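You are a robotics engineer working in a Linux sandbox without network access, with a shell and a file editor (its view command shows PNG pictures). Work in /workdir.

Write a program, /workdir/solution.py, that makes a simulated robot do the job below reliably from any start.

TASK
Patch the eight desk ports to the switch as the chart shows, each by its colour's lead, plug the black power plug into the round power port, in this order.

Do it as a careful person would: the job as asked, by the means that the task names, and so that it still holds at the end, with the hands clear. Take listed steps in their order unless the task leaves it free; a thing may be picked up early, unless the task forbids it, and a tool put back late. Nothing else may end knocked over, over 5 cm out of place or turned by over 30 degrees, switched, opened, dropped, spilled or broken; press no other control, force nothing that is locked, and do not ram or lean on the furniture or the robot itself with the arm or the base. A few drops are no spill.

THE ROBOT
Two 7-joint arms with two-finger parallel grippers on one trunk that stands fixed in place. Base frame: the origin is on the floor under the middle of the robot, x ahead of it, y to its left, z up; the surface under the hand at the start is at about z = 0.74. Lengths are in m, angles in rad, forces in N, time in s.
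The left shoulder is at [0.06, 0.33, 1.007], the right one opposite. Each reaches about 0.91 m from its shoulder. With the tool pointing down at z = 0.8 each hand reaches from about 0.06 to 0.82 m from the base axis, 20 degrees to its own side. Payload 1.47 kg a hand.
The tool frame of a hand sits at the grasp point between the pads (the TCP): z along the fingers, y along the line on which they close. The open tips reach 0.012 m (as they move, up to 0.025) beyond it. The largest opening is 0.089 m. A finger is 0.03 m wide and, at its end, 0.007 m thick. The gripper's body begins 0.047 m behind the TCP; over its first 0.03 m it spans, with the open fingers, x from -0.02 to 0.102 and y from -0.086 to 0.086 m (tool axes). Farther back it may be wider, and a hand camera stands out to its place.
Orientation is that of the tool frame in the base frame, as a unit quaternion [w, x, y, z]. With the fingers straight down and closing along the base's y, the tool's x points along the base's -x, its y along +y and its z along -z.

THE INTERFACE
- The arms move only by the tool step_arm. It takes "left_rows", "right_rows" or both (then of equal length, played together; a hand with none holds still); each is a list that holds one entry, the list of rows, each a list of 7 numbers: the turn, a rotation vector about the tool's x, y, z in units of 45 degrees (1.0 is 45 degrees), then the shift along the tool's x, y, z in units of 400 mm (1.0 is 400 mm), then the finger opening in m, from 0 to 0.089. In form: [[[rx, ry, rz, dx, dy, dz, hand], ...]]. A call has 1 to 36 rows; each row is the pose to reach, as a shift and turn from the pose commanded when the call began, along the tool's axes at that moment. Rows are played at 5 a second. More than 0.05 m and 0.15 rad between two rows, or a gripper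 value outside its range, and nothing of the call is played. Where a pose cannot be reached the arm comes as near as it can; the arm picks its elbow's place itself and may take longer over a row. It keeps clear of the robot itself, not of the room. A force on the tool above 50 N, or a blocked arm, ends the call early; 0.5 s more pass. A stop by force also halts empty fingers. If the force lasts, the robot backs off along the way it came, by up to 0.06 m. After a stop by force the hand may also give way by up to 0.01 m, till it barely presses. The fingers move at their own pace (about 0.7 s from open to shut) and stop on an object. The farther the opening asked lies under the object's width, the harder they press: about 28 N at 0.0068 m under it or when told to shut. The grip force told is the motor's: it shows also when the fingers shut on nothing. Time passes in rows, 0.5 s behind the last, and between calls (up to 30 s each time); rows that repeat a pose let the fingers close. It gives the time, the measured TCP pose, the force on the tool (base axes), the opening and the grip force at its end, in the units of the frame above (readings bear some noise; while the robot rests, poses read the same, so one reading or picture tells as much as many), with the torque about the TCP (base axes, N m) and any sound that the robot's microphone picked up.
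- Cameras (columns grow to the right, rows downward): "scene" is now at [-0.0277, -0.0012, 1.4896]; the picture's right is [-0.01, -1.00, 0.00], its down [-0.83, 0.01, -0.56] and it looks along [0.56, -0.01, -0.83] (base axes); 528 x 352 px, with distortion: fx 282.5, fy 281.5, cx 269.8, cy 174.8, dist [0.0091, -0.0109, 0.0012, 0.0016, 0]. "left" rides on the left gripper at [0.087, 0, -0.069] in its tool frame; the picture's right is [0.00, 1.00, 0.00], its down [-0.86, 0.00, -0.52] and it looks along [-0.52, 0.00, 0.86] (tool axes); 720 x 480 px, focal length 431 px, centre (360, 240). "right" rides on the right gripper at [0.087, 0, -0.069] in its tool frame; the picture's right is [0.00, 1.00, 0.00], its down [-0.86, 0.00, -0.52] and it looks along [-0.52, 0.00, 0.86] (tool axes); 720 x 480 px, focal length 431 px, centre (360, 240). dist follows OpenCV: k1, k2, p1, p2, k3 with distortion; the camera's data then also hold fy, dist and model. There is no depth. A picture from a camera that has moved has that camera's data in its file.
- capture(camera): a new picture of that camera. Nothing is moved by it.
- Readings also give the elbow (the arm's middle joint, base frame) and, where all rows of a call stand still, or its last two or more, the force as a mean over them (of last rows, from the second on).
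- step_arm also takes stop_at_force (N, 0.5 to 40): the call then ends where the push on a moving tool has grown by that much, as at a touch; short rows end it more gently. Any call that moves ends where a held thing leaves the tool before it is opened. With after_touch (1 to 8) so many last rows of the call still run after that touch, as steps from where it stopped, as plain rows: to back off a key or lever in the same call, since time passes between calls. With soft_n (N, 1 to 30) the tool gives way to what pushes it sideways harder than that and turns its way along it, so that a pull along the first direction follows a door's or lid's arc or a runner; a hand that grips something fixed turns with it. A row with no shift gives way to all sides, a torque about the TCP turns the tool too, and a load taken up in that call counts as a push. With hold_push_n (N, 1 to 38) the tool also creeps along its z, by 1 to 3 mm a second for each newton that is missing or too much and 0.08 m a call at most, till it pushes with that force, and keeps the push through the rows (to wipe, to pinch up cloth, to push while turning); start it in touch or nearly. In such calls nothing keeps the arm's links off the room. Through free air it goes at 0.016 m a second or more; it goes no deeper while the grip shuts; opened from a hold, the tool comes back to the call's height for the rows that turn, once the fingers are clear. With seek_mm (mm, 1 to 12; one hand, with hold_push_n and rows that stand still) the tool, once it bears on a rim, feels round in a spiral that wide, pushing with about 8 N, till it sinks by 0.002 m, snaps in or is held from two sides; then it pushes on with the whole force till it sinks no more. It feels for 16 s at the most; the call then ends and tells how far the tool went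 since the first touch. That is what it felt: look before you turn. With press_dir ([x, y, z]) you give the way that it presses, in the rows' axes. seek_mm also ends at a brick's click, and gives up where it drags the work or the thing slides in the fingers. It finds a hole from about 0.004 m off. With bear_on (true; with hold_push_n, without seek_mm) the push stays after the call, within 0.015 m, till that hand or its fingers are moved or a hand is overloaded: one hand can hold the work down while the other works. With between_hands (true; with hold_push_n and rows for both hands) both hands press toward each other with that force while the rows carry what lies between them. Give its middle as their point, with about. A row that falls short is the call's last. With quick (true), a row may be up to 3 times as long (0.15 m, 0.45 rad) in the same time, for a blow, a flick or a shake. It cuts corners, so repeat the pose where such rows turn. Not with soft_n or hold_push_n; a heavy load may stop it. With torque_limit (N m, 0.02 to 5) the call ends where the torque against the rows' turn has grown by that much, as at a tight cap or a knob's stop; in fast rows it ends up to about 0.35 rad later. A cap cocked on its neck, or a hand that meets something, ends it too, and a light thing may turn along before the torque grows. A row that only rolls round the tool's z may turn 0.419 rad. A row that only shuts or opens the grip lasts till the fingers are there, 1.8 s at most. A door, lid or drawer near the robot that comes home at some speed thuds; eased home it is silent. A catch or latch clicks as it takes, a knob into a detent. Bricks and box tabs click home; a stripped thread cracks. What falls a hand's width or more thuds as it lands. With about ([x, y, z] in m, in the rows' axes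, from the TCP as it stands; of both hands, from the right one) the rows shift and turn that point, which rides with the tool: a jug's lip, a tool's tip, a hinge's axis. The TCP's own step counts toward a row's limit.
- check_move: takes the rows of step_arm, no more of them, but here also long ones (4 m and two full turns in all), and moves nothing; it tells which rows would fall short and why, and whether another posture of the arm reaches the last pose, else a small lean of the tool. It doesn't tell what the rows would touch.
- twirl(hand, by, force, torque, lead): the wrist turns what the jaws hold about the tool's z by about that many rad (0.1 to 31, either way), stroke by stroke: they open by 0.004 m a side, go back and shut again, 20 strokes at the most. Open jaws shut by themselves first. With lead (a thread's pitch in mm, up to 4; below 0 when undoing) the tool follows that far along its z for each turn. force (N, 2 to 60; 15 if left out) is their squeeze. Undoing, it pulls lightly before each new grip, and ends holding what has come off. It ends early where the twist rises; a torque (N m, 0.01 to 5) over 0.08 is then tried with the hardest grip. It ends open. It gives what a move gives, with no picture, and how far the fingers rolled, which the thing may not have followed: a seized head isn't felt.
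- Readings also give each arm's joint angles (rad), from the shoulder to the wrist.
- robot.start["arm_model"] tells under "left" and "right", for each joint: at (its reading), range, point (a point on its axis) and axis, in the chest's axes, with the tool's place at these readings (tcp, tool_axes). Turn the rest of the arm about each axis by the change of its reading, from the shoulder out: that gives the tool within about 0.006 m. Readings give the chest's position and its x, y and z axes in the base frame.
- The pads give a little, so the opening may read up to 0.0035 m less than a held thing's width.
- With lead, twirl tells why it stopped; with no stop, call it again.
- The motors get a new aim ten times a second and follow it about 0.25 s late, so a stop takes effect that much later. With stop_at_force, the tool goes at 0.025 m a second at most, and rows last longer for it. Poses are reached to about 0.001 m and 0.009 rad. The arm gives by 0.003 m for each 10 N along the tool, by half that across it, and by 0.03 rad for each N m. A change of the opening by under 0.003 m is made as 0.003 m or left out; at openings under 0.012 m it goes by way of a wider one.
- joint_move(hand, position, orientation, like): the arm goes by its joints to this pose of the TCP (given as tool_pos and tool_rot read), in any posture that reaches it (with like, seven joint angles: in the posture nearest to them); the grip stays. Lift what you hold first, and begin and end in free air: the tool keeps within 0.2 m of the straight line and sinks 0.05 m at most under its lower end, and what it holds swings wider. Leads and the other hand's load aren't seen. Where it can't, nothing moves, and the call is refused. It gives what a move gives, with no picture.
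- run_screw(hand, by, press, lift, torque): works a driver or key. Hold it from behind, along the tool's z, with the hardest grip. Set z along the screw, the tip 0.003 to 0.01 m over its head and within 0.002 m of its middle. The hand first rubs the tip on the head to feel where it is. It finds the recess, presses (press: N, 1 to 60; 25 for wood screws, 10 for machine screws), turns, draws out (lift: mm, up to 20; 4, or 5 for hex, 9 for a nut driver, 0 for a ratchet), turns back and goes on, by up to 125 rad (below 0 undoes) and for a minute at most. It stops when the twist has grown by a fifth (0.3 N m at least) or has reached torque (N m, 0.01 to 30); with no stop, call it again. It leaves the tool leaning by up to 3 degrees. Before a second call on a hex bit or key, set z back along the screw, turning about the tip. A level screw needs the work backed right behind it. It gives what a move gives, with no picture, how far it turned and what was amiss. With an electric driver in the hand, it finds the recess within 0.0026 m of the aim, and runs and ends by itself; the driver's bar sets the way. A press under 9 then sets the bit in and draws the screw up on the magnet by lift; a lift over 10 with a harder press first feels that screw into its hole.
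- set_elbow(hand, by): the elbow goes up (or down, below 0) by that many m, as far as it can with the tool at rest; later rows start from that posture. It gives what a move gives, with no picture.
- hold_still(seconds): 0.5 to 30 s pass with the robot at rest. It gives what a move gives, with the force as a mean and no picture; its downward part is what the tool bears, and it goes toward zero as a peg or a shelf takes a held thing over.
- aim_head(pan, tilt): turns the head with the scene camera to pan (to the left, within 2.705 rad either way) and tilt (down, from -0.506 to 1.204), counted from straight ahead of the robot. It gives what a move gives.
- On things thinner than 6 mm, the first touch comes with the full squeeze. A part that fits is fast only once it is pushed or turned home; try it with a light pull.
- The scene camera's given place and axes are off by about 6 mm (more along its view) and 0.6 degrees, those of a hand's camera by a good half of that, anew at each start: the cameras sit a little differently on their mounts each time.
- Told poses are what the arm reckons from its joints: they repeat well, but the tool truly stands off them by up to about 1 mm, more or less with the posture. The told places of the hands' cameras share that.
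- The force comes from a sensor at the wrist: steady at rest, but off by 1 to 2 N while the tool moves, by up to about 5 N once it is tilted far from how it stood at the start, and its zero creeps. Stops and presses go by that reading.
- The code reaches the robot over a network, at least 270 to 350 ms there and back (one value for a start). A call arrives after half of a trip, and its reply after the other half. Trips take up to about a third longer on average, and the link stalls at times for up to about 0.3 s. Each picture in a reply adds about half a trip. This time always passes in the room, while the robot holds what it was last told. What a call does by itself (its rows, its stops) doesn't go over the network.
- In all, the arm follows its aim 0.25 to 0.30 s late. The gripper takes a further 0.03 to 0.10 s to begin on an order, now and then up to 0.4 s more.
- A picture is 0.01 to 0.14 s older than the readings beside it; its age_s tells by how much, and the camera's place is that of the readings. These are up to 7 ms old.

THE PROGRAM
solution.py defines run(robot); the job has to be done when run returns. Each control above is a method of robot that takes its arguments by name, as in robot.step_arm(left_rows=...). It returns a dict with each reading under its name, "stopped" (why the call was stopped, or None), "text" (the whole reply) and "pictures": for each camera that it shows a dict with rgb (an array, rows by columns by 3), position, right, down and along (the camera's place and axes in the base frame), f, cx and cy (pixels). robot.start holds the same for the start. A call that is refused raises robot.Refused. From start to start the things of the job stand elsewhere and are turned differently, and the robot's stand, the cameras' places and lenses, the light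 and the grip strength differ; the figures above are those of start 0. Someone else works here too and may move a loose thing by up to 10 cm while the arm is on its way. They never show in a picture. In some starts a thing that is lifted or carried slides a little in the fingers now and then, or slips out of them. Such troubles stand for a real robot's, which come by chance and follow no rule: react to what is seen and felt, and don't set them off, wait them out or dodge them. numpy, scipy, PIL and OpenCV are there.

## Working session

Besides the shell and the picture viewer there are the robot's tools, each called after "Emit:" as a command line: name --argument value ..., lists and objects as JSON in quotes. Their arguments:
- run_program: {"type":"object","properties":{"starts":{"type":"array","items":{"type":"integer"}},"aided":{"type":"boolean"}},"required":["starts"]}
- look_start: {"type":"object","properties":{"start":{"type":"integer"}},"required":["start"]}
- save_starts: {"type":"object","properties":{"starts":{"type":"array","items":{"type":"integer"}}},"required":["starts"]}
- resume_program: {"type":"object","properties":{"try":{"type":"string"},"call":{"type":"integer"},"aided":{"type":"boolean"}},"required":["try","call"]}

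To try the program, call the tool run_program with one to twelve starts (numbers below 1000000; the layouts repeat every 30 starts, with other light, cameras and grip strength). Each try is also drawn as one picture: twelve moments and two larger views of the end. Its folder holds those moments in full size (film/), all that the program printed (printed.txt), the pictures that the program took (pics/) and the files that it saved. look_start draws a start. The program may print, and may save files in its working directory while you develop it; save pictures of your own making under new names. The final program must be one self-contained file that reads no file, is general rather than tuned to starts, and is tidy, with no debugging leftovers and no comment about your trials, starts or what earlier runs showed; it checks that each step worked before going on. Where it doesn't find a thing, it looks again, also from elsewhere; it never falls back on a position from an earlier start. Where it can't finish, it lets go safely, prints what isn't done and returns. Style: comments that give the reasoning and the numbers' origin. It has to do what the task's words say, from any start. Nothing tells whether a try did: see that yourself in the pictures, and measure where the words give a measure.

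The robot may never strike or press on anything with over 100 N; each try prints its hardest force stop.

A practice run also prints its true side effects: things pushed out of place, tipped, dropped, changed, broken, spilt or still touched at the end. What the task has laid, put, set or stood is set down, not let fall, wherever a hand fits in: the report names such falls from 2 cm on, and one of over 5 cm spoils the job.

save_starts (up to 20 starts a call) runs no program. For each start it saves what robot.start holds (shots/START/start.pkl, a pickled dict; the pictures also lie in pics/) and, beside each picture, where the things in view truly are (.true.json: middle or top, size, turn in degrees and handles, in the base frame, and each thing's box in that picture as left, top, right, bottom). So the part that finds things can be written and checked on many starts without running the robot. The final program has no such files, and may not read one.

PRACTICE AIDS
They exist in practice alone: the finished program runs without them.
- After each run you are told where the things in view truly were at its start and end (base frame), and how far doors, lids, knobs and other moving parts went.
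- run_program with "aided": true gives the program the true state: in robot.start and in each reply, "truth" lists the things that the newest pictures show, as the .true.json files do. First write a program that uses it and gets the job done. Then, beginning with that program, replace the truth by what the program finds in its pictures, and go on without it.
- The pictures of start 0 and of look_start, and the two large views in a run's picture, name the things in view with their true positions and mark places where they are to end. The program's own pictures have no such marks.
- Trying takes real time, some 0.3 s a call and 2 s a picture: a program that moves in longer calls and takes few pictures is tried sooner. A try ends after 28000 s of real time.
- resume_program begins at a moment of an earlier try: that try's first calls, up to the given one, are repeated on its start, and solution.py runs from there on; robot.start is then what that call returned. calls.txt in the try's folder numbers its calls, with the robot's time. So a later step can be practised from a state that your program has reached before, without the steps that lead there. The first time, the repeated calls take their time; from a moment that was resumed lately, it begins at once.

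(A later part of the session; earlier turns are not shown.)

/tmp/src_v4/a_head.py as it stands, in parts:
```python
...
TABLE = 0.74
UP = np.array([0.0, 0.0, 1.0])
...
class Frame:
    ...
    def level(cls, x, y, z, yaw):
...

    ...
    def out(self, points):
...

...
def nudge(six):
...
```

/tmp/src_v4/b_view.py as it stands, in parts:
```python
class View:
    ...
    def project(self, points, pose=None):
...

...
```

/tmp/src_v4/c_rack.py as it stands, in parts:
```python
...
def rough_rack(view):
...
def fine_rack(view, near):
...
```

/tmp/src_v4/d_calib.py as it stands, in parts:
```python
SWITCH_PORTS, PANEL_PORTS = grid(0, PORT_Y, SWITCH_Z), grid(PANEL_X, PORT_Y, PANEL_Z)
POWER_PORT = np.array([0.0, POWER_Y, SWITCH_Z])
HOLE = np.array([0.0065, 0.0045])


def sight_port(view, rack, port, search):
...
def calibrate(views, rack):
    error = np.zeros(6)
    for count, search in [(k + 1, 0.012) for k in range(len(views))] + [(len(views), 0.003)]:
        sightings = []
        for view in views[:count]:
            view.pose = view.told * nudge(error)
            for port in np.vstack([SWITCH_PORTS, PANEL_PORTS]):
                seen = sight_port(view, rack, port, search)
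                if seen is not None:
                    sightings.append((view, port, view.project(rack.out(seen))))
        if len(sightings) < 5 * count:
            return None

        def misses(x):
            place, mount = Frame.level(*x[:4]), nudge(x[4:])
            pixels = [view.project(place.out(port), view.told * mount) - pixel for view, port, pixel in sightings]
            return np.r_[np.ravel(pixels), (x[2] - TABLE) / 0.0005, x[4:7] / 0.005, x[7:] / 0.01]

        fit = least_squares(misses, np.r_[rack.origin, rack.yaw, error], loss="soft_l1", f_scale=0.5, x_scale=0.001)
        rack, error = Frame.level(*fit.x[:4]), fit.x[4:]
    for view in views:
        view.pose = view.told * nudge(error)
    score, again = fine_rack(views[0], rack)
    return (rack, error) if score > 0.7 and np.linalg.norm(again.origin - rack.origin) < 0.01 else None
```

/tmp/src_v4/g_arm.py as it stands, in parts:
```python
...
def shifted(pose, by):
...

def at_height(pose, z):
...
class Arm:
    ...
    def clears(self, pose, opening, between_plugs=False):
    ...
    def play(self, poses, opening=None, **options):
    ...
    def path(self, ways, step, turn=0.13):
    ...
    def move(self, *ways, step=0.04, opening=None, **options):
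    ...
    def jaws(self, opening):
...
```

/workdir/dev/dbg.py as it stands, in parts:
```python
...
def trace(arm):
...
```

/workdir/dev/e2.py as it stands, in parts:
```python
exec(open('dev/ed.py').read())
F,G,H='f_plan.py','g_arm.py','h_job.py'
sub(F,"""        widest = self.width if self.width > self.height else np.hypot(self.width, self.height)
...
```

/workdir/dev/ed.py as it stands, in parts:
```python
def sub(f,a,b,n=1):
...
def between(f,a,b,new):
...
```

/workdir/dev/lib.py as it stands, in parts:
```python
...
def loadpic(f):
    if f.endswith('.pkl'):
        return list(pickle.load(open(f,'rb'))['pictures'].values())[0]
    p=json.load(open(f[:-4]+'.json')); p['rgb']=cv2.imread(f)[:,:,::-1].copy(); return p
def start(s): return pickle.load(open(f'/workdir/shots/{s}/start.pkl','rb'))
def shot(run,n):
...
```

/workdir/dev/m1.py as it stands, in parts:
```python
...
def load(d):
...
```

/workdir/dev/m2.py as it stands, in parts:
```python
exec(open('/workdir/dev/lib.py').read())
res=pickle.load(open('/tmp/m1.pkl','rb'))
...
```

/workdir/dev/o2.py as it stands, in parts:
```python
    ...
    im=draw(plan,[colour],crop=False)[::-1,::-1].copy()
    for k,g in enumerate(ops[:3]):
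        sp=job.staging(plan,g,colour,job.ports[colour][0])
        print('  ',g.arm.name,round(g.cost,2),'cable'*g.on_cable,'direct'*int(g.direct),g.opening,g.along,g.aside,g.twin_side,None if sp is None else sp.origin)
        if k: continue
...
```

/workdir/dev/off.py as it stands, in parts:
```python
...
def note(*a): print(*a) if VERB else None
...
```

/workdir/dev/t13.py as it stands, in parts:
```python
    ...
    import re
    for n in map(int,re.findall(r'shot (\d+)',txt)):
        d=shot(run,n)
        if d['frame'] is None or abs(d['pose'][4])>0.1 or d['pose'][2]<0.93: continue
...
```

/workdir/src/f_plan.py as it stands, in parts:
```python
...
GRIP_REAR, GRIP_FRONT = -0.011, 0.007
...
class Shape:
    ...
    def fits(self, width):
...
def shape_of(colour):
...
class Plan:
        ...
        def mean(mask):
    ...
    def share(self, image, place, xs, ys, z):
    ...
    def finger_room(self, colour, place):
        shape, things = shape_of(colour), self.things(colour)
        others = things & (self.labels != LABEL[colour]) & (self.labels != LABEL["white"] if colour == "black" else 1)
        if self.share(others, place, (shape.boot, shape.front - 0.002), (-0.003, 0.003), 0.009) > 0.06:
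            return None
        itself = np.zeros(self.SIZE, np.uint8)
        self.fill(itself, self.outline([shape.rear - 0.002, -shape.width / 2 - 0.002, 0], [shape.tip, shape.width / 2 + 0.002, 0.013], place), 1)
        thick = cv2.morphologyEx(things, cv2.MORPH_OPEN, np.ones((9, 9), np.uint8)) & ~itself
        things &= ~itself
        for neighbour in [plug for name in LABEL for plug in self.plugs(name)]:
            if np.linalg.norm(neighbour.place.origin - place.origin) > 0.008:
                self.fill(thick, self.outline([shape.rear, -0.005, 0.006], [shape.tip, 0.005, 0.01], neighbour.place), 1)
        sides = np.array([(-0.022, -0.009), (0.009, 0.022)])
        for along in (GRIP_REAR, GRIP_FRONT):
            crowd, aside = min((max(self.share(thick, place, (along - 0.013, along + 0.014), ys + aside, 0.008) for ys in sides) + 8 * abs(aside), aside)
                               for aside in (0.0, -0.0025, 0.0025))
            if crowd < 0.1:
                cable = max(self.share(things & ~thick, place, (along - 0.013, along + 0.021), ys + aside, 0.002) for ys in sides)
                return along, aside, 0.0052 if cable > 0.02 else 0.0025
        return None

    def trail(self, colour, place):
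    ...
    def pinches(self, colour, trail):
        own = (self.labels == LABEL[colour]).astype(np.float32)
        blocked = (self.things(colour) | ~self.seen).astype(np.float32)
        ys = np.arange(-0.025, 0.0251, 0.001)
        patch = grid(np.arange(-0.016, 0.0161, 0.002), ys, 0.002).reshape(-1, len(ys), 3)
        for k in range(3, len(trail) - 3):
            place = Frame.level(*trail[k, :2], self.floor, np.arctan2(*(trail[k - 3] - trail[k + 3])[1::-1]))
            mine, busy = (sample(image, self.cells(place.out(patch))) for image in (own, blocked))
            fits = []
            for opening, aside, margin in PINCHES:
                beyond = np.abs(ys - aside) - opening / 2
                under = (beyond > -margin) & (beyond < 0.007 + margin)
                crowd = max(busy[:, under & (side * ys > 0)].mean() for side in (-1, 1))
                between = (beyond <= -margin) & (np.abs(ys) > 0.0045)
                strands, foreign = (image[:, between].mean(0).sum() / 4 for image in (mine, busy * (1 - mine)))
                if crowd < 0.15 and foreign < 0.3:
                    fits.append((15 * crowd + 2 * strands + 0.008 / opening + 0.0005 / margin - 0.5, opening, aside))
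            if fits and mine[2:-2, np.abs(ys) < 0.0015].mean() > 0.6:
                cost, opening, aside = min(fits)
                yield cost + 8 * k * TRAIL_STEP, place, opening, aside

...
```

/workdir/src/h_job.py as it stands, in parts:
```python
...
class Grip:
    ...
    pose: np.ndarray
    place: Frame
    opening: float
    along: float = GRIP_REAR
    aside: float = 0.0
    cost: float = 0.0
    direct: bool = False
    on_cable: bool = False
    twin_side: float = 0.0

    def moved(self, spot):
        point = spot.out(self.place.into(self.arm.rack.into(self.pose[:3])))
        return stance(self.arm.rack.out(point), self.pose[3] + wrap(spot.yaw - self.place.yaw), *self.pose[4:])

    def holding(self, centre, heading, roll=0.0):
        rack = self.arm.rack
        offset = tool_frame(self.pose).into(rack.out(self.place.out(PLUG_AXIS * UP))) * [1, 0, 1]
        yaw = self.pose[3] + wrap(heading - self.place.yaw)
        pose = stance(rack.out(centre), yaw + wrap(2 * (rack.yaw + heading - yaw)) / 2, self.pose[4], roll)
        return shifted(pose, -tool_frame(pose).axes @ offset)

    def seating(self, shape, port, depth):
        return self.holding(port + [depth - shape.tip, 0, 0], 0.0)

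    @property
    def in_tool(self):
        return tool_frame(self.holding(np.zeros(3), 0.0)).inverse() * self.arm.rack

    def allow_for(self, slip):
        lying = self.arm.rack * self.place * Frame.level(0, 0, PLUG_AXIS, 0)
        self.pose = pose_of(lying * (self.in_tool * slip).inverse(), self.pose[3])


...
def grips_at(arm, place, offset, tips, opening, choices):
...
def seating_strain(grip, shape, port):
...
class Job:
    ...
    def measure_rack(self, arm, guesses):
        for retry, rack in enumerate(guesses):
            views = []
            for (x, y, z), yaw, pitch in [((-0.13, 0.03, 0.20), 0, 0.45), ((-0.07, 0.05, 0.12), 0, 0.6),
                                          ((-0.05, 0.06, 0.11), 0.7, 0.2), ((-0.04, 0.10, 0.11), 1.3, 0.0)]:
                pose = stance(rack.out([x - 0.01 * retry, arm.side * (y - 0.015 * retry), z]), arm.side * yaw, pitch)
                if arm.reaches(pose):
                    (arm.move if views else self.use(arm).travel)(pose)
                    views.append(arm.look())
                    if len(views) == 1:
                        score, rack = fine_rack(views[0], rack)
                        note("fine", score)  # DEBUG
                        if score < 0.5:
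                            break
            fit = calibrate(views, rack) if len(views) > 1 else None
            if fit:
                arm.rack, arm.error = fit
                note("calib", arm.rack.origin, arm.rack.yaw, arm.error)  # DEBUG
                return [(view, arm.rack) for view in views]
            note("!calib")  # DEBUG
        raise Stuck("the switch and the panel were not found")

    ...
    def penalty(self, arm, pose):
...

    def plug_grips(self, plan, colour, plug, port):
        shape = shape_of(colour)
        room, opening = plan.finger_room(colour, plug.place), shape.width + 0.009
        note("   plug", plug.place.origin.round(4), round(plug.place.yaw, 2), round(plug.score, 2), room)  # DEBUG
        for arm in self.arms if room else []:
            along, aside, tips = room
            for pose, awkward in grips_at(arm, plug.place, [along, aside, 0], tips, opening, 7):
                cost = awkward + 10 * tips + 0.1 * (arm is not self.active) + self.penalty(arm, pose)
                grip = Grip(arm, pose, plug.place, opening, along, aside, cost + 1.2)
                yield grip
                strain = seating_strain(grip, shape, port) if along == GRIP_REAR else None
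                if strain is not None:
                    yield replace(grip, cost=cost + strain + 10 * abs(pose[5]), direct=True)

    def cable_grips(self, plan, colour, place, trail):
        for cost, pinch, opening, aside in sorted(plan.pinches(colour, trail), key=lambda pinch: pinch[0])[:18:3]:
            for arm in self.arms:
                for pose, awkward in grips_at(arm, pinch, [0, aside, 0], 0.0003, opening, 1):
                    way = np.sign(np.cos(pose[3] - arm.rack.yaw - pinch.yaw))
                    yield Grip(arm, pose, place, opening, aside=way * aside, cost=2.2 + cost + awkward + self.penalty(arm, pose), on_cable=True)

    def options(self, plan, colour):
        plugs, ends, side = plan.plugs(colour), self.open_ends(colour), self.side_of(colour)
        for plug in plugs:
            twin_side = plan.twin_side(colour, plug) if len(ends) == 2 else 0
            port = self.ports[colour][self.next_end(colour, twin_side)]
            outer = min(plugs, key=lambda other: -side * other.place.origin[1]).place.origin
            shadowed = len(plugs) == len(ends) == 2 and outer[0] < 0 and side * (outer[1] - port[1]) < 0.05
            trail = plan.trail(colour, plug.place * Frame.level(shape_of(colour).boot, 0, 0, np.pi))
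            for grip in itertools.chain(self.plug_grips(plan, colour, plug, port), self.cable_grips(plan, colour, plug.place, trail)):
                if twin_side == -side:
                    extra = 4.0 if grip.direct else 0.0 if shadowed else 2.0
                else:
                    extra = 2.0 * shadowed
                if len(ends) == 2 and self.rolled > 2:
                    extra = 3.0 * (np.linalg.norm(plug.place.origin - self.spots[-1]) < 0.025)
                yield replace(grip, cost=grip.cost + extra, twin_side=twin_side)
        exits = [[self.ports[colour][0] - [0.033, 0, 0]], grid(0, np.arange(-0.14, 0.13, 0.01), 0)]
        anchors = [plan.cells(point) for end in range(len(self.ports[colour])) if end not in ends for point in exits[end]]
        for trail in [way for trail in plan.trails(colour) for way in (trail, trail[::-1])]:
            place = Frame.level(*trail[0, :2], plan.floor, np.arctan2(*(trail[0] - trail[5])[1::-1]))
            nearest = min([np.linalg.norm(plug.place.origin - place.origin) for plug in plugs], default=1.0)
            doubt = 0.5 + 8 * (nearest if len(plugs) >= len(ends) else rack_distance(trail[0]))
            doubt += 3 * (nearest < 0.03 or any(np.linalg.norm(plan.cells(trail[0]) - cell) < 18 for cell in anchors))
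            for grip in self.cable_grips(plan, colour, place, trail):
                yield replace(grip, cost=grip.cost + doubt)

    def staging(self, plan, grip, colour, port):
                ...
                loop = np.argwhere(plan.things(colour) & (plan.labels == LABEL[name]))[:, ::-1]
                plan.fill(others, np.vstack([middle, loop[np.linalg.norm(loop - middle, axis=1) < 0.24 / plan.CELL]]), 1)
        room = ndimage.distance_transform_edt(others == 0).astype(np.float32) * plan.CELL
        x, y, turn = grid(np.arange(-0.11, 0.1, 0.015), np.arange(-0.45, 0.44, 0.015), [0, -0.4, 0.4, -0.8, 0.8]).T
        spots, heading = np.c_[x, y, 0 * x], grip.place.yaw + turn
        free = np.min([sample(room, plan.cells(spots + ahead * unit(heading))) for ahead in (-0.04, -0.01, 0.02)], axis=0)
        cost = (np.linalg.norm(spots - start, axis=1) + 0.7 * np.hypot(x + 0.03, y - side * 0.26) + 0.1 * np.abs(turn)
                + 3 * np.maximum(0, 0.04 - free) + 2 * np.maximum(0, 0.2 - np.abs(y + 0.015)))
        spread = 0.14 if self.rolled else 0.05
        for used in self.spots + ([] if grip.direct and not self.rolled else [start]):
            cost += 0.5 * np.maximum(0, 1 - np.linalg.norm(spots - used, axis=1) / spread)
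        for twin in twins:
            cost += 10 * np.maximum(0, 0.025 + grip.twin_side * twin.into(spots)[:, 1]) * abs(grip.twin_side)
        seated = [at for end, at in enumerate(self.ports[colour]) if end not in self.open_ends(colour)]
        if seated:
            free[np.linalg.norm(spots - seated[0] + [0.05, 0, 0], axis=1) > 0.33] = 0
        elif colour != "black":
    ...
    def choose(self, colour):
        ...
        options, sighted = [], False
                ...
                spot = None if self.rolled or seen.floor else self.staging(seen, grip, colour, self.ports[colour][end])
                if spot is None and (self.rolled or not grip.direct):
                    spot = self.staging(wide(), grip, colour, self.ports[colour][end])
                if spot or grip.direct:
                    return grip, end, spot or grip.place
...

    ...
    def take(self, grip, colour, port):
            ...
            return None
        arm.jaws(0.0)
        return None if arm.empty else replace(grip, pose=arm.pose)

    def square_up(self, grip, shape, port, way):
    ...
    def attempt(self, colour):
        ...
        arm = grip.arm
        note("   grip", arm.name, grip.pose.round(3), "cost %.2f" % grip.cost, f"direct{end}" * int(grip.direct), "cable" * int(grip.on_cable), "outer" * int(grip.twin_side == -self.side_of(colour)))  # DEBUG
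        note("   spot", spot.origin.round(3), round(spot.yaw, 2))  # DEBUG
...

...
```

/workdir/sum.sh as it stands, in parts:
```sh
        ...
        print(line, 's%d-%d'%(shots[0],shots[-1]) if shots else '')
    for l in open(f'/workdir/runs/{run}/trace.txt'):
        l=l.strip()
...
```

View /workdir/v/a.png

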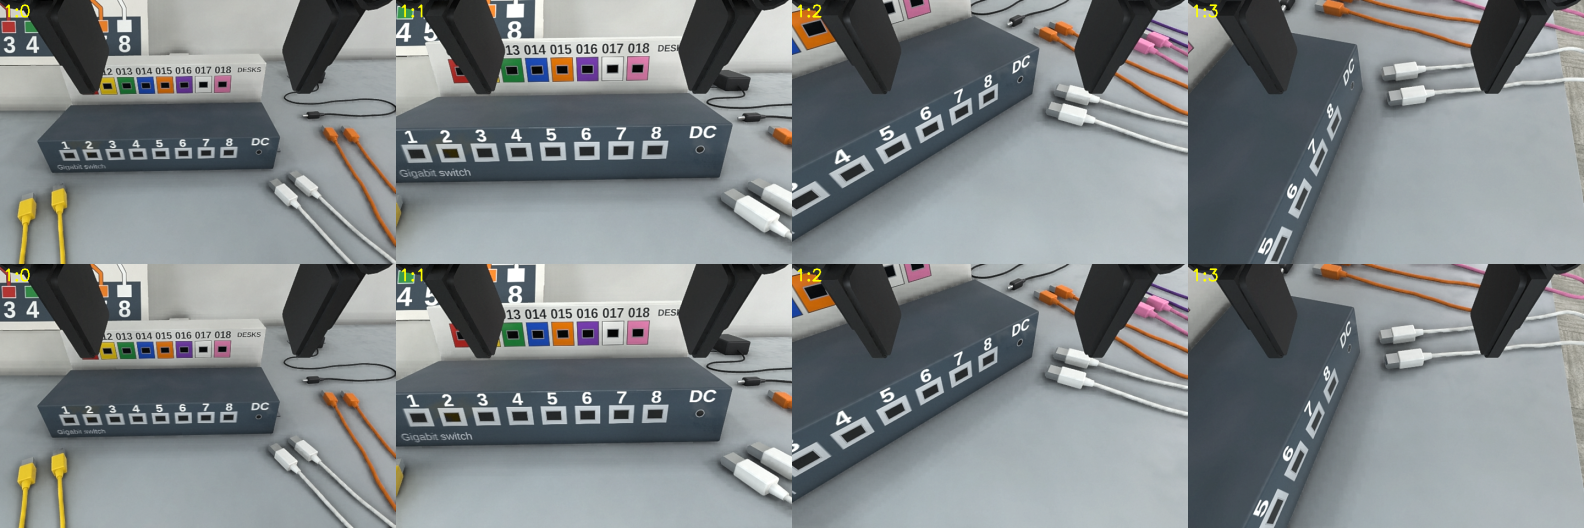

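```bash
cd /workdir; cat > dev/c9.py <<'E'
src=open('/workdir/dev/lib.py').read(); exec(src)
code=open('/workdir/src/d_calib.py').read().replace('''        rack, error = Frame.level(*fit.x[:4]), fit.x[4:]
''','''        rack, error = Frame.level(*fit.x[:4]), fit.x[4:]
        r=np.hypot(*fit.fun[:-7].reshape(-1,2).T); print(count,[sum(s[0] is v for s in sightings) for v in views],rack.origin,(error*1000).round(1),'res',np.median(r).round(2),r.max().round(1),fit.nfev,fit.status)
''')
exec(code)
for run in sys.argv[1:]:
    views=[shot(run,n)['view'] for n in range(4)]
    s=int(run.split('start')[1])
    rack=rough_rack(View(start(s%30)['pictures']['scene']))[1]
    sc,rack=fine_rack(views[0],rack); print(run,sc,rack.origin)
    calibrate(views,rack)
E
python3 dev/c9.py 025_start1 024_start1 021_start59 017_start73
```

```text
025_start1 0.842553735379847 [0.595 0.015 0.741]
1 [14, 0, 0, 0] [0.5993 0.0171 0.74  ] [ 0.   3.1 -1.5 -0.8  2.4  4.4] res 0.06 0.2 14 4
2 [14, 13, 0, 0] [0.6169 0.0151 0.7399] [-0.2 12.6 13.4 -0.8 -3.   9.6] res 0.18 0.5 19 2
3 [14, 13, 0, 0] [0.6169 0.0151 0.7399] [-0.2 12.6 13.4 -0.8 -3.   9.6] res 0.18 0.5 3 2
4 [14, 13, 0, 0] [0.6169 0.0151 0.7399] [-0.2 12.6 13.4 -0.8 -3.1  9.6] res 0.18 0.5 3 2
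4 [14, 13, 0, 0] [0.6169 0.0151 0.7399] [-0.2 12.6 13.4 -0.8 -3.   9.6] res 0.18 0.5 3 4
024_start1 0.8445310898781329 [0.594 0.015 0.741]
1 [14, 0, 0, 0] [0.5992 0.0174 0.74  ] [ 0.   3.1 -1.5 -0.9  2.5  4.6] res 0.06 0.2 16 2
2 [14, 13, 0, 0] [0.6161 0.0145 0.7399] [-0.2 12.2 12.6 -0.5 -5.8 11.2] res 0.18 0.4 11 2
3 [14, 13, 1, 0] [0.5989 0.0128 0.7398] [-1.1  8.3 -3.3 14.  -8.9  5.7] res 0.8 2.4 15 2
4 [14, 13, 5, 4] [0.5984 0.0134 0.7393] [ -0.3   7.   -3.3  12.6 -10.4   9.4] res 0.62 2.5 10 2
4 [14, 13, 5, 3] [0.5984 0.0135 0.7392] [ -0.2   6.9  -3.2  12.7 -10.3   9.5] res 0.63 2.5 4 2
021_start59 0.8687336644912567 [0.6   0.121 0.736]
1 [15, 0, 0, 0] [0.5945 0.1206 0.74  ] [-0.  -1.   0.6  1.9  1.   1.6] res 0.04 0.1 18 4
2 [15, 12, 0, 0] [0.6023 0.1186 0.74  ] [-0.2  3.   7.5  1.4 -4.9  5.3] res 0.15 0.4 11 4
3 [15, 12, 5, 0] [0.5958 0.1147 0.7399] [-3.8  1.1  1.6  5.9 -6.2  4.2] res 0.39 1.1 14 2
4 [15, 12, 5, 4] [0.5959 0.1159 0.7396] [-2.4  0.5  1.9  4.6 -6.7  4.4] res 0.43 1.2 10 2
4 [15, 12, 5, 4] [0.5959 0.1159 0.7396] [-2.4  0.5  1.9  4.6 -6.8  4.4] res 0.43 1.2 3 2
017_start73 0.8748790611679407 [0.444 0.07  0.746]
1 [15, 0, 0, 0] [0.4492 0.0706 0.74  ] [ 0.  -0.9  0.6 -1.8  0.7  1.1] res 0.06 0.1 18 2
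2 [15, 13, 0, 0] [0.4487 0.0699 0.74  ] [-0.  -1.5  0.3 -2.6 -1.5  2.9] res 0.05 0.2 6 2
3 [15, 13, 5, 0] [0.4492 0.0654 0.74  ] [-4.4 -1.4  0.8 -3.1 -1.8  3.1] res 0.06 0.4 13 4
4 [15, 13, 5, 4] [0.4491 0.0656 0.7399] [-4.3 -1.7  0.8 -3.6 -2.   3.9] res 0.08 0.4 8 4
4 [15, 13, 5, 4] [0.4491 0.0656 0.7399] [-4.3 -1.7  0.8 -3.6 -2.   3.9] res 0.08 0.4 3 2
```

```bash
cd /workdir; cat > dev/c10.py <<'E'
exec(open('/workdir/dev/lib.py').read())
old=calibrate
def make(sig,mount_t=0.004,mount_r=0.008):
  def calibrate(views, rack):
    error = np.zeros(6)
    for count, search in [(k + 1, 0.012) for k in range(len(views))] + [(len(views), 0.003)]:
        sightings = []
        for view in views[:count]:
            view.pose = view.told * nudge(error)
            found = [(port, sight_port(view, rack, port, search)) for port in np.vstack([SWITCH_PORTS, PANEL_PORTS])]
            found = [pair for pair in found if pair[1] is not None]
            if len(found) < 2:
                return None
            ports, seen = np.array(found).transpose(1, 0, 2)
            sightings.append((view, ports, view.project(rack.out(seen))))

        def misses(x):
            place, mount, offs = Frame.level(*x[:4]), nudge(x[4:10]), x[10:].reshape(-1, 3)
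            pixels = [view.project(place.out(ports) + off, view.told * mount) - seen for (view, ports, seen), off in zip(sightings, offs)]
            return np.r_[np.vstack(pixels).ravel() / 0.3, (x[2] - TABLE) / 0.0005, x[4:7] / mount_t, x[7:10] / mount_r, x[10:] / sig]

        fit = least_squares(misses, np.r_[rack.origin, rack.yaw, error, np.zeros(3 * count)], loss="soft_l1", f_scale=2, x_scale=0.001)
        rack, error = Frame.level(*fit.x[:4]), fit.x[4:10]
    return rack, error
  return calibrate
res=[]
for f in sorted(glob.glob('/workdir/runs/0*/shot003.pkl')):
    run=f.split('/')[-2]
    if int(run[:3])<15: continue
    tr=open(f'/workdir/runs/{run}/trace.txt').read()
    import re
    for m in re.finditer(r'shot (\d+)\nfine (\S+)',tr):
        n=int(m[1]); rest=tr[m.end():]; k=rest[:rest.index('calib')].count('shot')+1
        ds=[shot(run,i) for i in range(n,n+k)]; views=[d['view'] for d in ds]
        o=np.array(re.search(r'calib \[([^\]]*)\]',rest)[1].split(),float)
        truth=np.array([round(o[0]/0.05)*0.05,round((o[1]-0.015)/0.05)*0.05+0.015,0.74])
        row=[]
        for v in views: v.pose=v.told
        rack=fine_rack(views[0],Frame.level(*truth,0))[1]
        for cal in (old,make(0.0003),make(0.0007)):
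            r=cal(views,rack); row.append(np.full(10,np.nan) if r is None else np.r_[r[0].origin-truth,r[0].yaw,r[1]])
        res.append((run,ds[0]['hand'],k,np.array(row)))
pickle.dump(res,open('/tmp/c10.pkl','wb'))
E
time python3 dev/c10.py; cat > dev/c11.py <<'E'
import pickle,numpy as np
np.set_printoptions(precision=1,suppress=True,linewidth=170)
res=pickle.load(open('/tmp/c10.pkl','rb')); A=np.array([r[3] for r in res])*1000
print(len(A),np.isnan(A[:,:,0]).sum(0),[r[2] for r in res if r[2]!=4])
for k in range(A.shape[1]): print(k,'std',np.nanstd(A[:,k],0),'max',np.nanmax(np.abs(A[:,k,:3]),0), 'vs old p95',np.nanpercentile(np.abs(A[:,k]-A[:,0]),95,axis=0))
for r,a in zip(res,A):
    if np.isnan(a).any() or np.abs(a[:,:2]).max()>2.5: print(r[:3]); print(a)
E
python3 dev/c11.py
```

```text
Still running in the background as job /tmp/bash_jobs.1000/219df02d712b (pid 9211).
```

```bash
cat /tmp/bash_jobs.1000/219df02d712b/std*
```

```text
real	19m0.958s
user	18m53.888s
sys	0m9.493s
117 [1 0 0] [3]
0 std [1.8 0.7 0.3 3.5 2.2 2.7 3.9 3.8 5.  4.1] max [16.9  2.5  1.9] vs old p95 [0. 0. 0. 0. 0. 0. 0. 0. 0. 0.]
1 std [0.7 2.  0.1 2.  2.1 2.4 3.9 3.5 3.9 4.4] max [ 3.8 20.5  0.2] vs old p95 [0.5 0.3 0.3 4.9 0.8 0.8 0.3 2.9 4.4 2.8]
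2 std [0.7 2.  0.  2.1 2.  2.3 3.9 3.5 3.5 4.4] max [ 3.8 20.4  0.1] vs old p95 [0.7 0.5 0.4 6.3 1.1 0.9 0.3 3.2 5.6 3.6]
('015_start37', 'left', 4)
[[  nan   nan   nan   nan   nan   nan   nan   nan   nan   nan]
 [ -0.   20.5  -0.1  -0.1  -1.4   3.2 -15.6   2.7   6.6  -1.9]
 [ -0.1  20.4  -0.1  -1.1  -1.2   3.1 -15.5   2.5   5.5  -1.5]]
('017_start73', 'left', 4)
[[ -2.8   0.   -0.9 -12.9   0.4   1.5 -10.3   6.4  -7.4   0.3]
 [ -2.2   0.3  -0.2  -6.9  -0.7   1.5 -10.5   3.9  -1.8  -2.5]
 [ -2.    0.4  -0.1  -5.1  -1.    1.7 -10.5   3.9  -0.   -3.3]]
('021_start59', 'right', 4)
[[-4.1  0.9 -0.4  9.4 -2.4  0.5  1.9  4.6 -6.8  4.4]
 [-3.8  1.1 -0.1  5.6 -1.8 -0.5  2.   0.1 -8.2  7.8]
 [-3.8  1.1 -0.   5.3 -1.8 -0.5  1.9 -0.2 -8.3  8. ]]
('023_start0', 'right', 4)
[[-2.6  2.1 -0.   6.7 -0.   0.3  1.6  1.4  1.  -0.9]
 [-2.4  2.1 -0.   5.3  0.6  0.2  1.7  0.4 -1.5 -0.4]
 [-2.3  2.1  0.   4.6  0.7  0.2  1.7  0.5 -2.3 -0. ]]
('024_start0', 'right', 4)
[[-2.4  2.5 -0.1  7.4  0.4  0.   1.7  0.2  0.6 -1.5]
 [-2.3  2.6 -0.   7.1  0.7 -0.1  1.7 -0.4  0.  -1.4]
 [-2.3  2.6  0.   7.2  0.7 -0.   1.7 -0.4  0.1 -1.5]]
('025_start1', 'right', 4)
[[16.9  0.1 -0.1  4.3 -0.2 12.6 13.4 -0.8 -3.1  9.6]
 [-1.6 -0.4 -0.2  1.2 -0.3  3.8 -3.4 -1.5 -5.  11.4]
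 [-1.7 -0.2 -0.1  1.7 -0.4  3.4 -3.4 -2.4 -4.1 11.4]]
```

```bash
cd /workdir; cat > /tmp/e4.py <<'E'
exec(open('dev/ed.py').read())
between('d_calib.py','def calibrate(',None,'''def calibrate(views, rack):
    error = np.zeros(6)
    for count, search in [(k + 1, 0.012) for k in range(len(views))] + [(len(views), 0.003)]:
        sightings = []
        for view in views[:count]:
            view.pose = view.told * nudge(error)
            seen = [(port, sight_port(view, rack, port, search)) for port in np.vstack([SWITCH_PORTS, PANEL_PORTS])]
            seen = np.array([pair for pair in seen if pair[1] is not None])
            if len(seen) < 2:
                return None
            sightings.append((view, seen[:, 0], view.project(rack.out(seen[:, 1]))))

        def misses(x):
            place, mount, offsets = Frame.level(*x[:4]), nudge(x[4:10]), x[10:].reshape(-1, 3)
            pixels = [view.project(place.out(ports) + offset, view.told * mount) - found for (view, ports, found), offset in zip(sightings, offsets)]
            return np.r_[np.vstack(pixels).ravel() / 0.3, (x[2] - TABLE) / 0.0005, x[4:10] / MOUNT_PLAY, x[10:] / 0.0005]

        fit = least_squares(misses, np.r_[rack.origin, rack.yaw, error, np.zeros(3 * count)], loss="soft_l1", f_scale=2, x_scale=0.001)
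        rack, error = Frame.level(*fit.x[:4]), fit.x[4:10]
    for view in views:
        view.pose = view.told * nudge(error)
    score, again = fine_rack(views[0], rack)
    return (rack, error) if score > 0.7 and np.linalg.norm(again.origin - rack.origin) < 0.01 else None
''')
sub('d_calib.py','HOLE = np.array([0.0065, 0.0045])\n','HOLE = np.array([0.0065, 0.0045])\nMOUNT_PLAY = np.array([0.003, 0.003, 0.006, 0.007, 0.007, 0.007])\n')
sub('h_job.py','fit = calibrate(views, rack) if len(views) > 1 else None','fit = calibrate(views, rack) if len(views) > 2 else None')
# slide
sub('f_plan.py','''                return along, aside, 0.0052 if cable > 0.02 else 0.0025
        return None
''','''                return along, aside, 0.0052 if cable > 0.02 else 0.0025, 0.0
        for way in (-1, 1):
            if self.share(thick | ~self.seen, place, (shape.rear, shape.tip), np.sort([way * 0.01, way * 0.038]), 0.008) < 0.05:
                return -0.002, way * 0.002, shape.height + 0.003, way * 0.019
        return None
''')
sub('f_plan.py','''                strands, foreign = (image[:, between].mean(0).sum() / 4 for image in (mine, busy * (1 - mine)))
                if crowd < 0.15 and foreign < 0.3:
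                    fits.append((15 * crowd + 2 * strands + 0.008 / opening + 0.0005 / margin - 0.5, opening, aside))
''','''                second_strand = np.clip((mine[:, beyond < 0].mean(0).sum() - 5.5) / 2.5, 0, 1)
                if crowd < 0.15 and (busy * (1 - mine))[:, between].mean(0).sum() < 1.2:
                    fits.append((15 * crowd + 2 * second_strand + 0.008 / opening + 0.0005 / margin - 0.5, opening, aside))
''')
sub('h_job.py','''    twin_side: float = 0.0

''','''    slide: float = 0.0
    twin_side: float = 0.0

''')
between('h_job.py','    def plug_grips(','    def cable_grips(','''    def plug_grips(self, plan, colour, plug, port):
        shape, room = shape_of(colour), plan.finger_room(colour, plug.place)
        note("   plug", plug.place.origin.round(4), round(plug.place.yaw, 2), round(plug.score, 2), room)  # DEBUG
        for arm in self.arms if room else []:
            along, aside, tips, slide = room
            opening = 0.0 if slide else shape.width + 0.009
            for pose, awkward in grips_at(arm, plug.place, [along, aside, 0], tips, opening, 7):
                cost = awkward + 10 * tips + 0.1 * (arm is not self.active) + self.penalty(arm, pose)
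                grip = Grip(arm, pose, plug.place, opening, along, aside, cost + (3.2 if slide else 1.2), slide=slide)
                if not slide or arm.clears(grip.slid, opening):
                    yield grip
                strain = seating_strain(grip, shape, port) if along == GRIP_REAR else None
                if strain is not None:
                    yield replace(grip, cost=cost + strain + 10 * abs(pose[5]), direct=True)

''')
sub('h_job.py','''    def holding(self, centre''','''    @property
    def slid(self):
        return self.moved(self.place * Frame.level(0, self.slide, 0, 0))

    def holding(self, centre''')
sub('h_job.py','''                if spot is None and (self.rolled or not grip.direct):''','''                if spot is None and (self.rolled or not (grip.direct or grip.slide)):''')
sub('h_job.py','''                if spot or grip.direct:''','''                if spot or grip.direct or grip.slide:''')
sub('h_job.py','''        arm.jaws(0.0)
        return None if arm.empty else replace(grip, pose=arm.pose)
''','''        if grip.slide:
            arm.play([arm.aim] * 10 + arm.path([at_height(grip.slid, arm.aim[2])], 0.003), hold_push_n=4)
            arm.aim = arm.pose
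            arm.move(shifted(arm.aim, 0.03 * UP))
            note("   !slid")  # DEBUG
            return None
        arm.jaws(0.0)
        return None if arm.empty else replace(grip, pose=arm.pose)
''')
sub('h_job.py','spread = 0.14 if self.rolled else 0.05','spread = 0.14 if self.rolled else min(0.05 + 0.03 * len(self.spots), 0.17)')
sub('h_job.py','''"cable" * int(grip.on_cable),''','''f"cable{grip.opening * 1000:.0f}" * int(grip.on_cable), "slide" * bool(grip.slide), "front" * (grip.along > 0),''')
E
python3 /tmp/e4.py; sed -i "s/'cable'\*g.on_cable,/'cable'*g.on_cable,'slide'*bool(g.slide),/; s/for k,g in enumerate(ops\[:3\])/for k,g in enumerate(ops[:1]+[o for o in ops if o.on_cable][:1])/" dev/o2.py
python3 dev/o2.py 123:orange:73 123:orange:62 123:orange:76 123:orange:68 124:green:121 124:green:123 124:red:73 139:yellow:43 139:yellow:95 129:red:47:0 149:orange:60 111:blue:49 105:blue:59 109:yellow:48 | sed -E 's/\(\[[^)]*\),? ?/P/g'; python3 dev/c9.py 025_start1 2>&1 | tail -1
```

```text
123:orange:73 [PP] 361 2.4s
   right 3.45  slide  0.0 -0.002 0.002 -1.0 [ 0.04  -0.285  0.   ]
   right 3.84 cable   0.026 -0.011 0.0 -1.0 [ 0.04  -0.285  0.   ]
123:orange:62 [PP] 352 1.4s
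   right 3.27 cable   0.016 -0.011 0.0 -1.0 [ 0.07 -0.33  0.  ]
   right 3.27 cable   0.016 -0.011 0.0 -1.0 [ 0.07 -0.33  0.  ]
123:orange:76 [P] 124 1.7s
   right 3.45  slide  0.0 -0.002 0.002 -1.0 [-0.08 -0.27 -0.  ]
   right 4.37 cable   0.026 -0.011 0.0 -1.0 [-0.08 -0.27 -0.  ]
123:orange:68 [PP] 284 1.5s
   right 3.45  slide  0.0 -0.002 0.002 -1.0 [-0.05 -0.24 -0.  ]
   right 3.63 cable   0.016 -0.011 0.0 -1.0 [-0.05 -0.24 -0.  ]
124:green:121 [PP] 102 1.1s
   left 3.63 cable   0.026 -0.011 -0.0 1.0 [0.04 0.36 0.  ]
   left 3.63 cable   0.026 -0.011 -0.0 1.0 [0.04 0.36 0.  ]
124:green:123 [P] 26 1.3s
   left 5.65  slide  0.0 -0.002 0.002 -1.0 [0.04 0.36 0.  ]
   left 7.36 cable   0.012 -0.011 -0.002 0.0 [0.025 0.375 0.   ]
124:red:73 [PP] 183 1.1s
   left 3.53 cable   0.016 -0.011 -0.0 1.0 [0.07  0.315 0.   ]
   left 3.53 cable   0.016 -0.011 -0.0 1.0 [0.07  0.315 0.   ]
139:yellow:43 [PP] 34 2.0s
   left 5.35  slide  0.0 -0.002 0.002 -1.0 [-0.005  0.225 -0.   ]
   left 7.84 cable   0.026 -0.011 0.0 0.0 [-0.05   0.255 -0.   ]
139:yellow:95 [P] 129 1.5s
   left 8.32 cable   0.016 -0.011 0.0 0.0 [-0.065  0.255 -0.   ]
   left 8.32 cable   0.016 -0.011 0.0 0.0 [-0.065  0.255 -0.   ]
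129:red:47:0 [P] 34 0.9s
   left 1.52    0.023 0.007 0.0 0 [0.04  0.345 0.   ]
   left 5.09 cable   0.016 -0.011 -0.0 0 [0.04  0.345 0.   ]
149:orange:60 [PP] 155 1.1s
   right 3.19 cable   0.012 -0.011 0.002 -1.0 [ 0.055 -0.285  0.   ]
   right 3.19 cable   0.012 -0.011 0.002 -1.0 [ 0.055 -0.285  0.   ]
111:blue:49 [PP] 234 1.4s
   left 3.19 cable   0.026 -0.011 -0.0 1.0 [-0.05  0.21 -0.  ]
   left 3.19 cable   0.026 -0.011 -0.0 1.0 [-0.05  0.21 -0.  ]
105:blue:59 [PP] 140 1.7s
   left 3.85  slide  0.0 -0.002 -0.002 1.0 [-0.05   0.135 -0.   ]
   left 4.7 cable   0.026 -0.011 -0.0 1.0 [-0.02  0.18 -0.  ]
109:yellow:48 [PP] 350 2.1s
   left 3.67 cable   0.016 -0.011 0.0 1.0 [-0.02  0.18 -0.  ]
   left 3.67 cable   0.016 -0.011 0.0 1.0 [-0.02  0.18 -0.  ]
025_start1 0.842553735379847 [0.595 0.015 0.741]
```

```bash
cd /workdir; python3 - <<'E'
exec(open('dev/ed.py').read())
sub('h_job.py','yield replace(grip, cost=grip.cost + extra, twin_side=twin_side)','yield replace(grip, cost=grip.cost + (0 if grip.slide else extra), twin_side=twin_side)')
E
./build.sh; python3 -m pyflakes solution.py 2>/dev/null | head; python3 -c "import ast;ast.parse(open('solution.py').read())"; cp -r src dev/src_v5
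```

```text
(no output)
```

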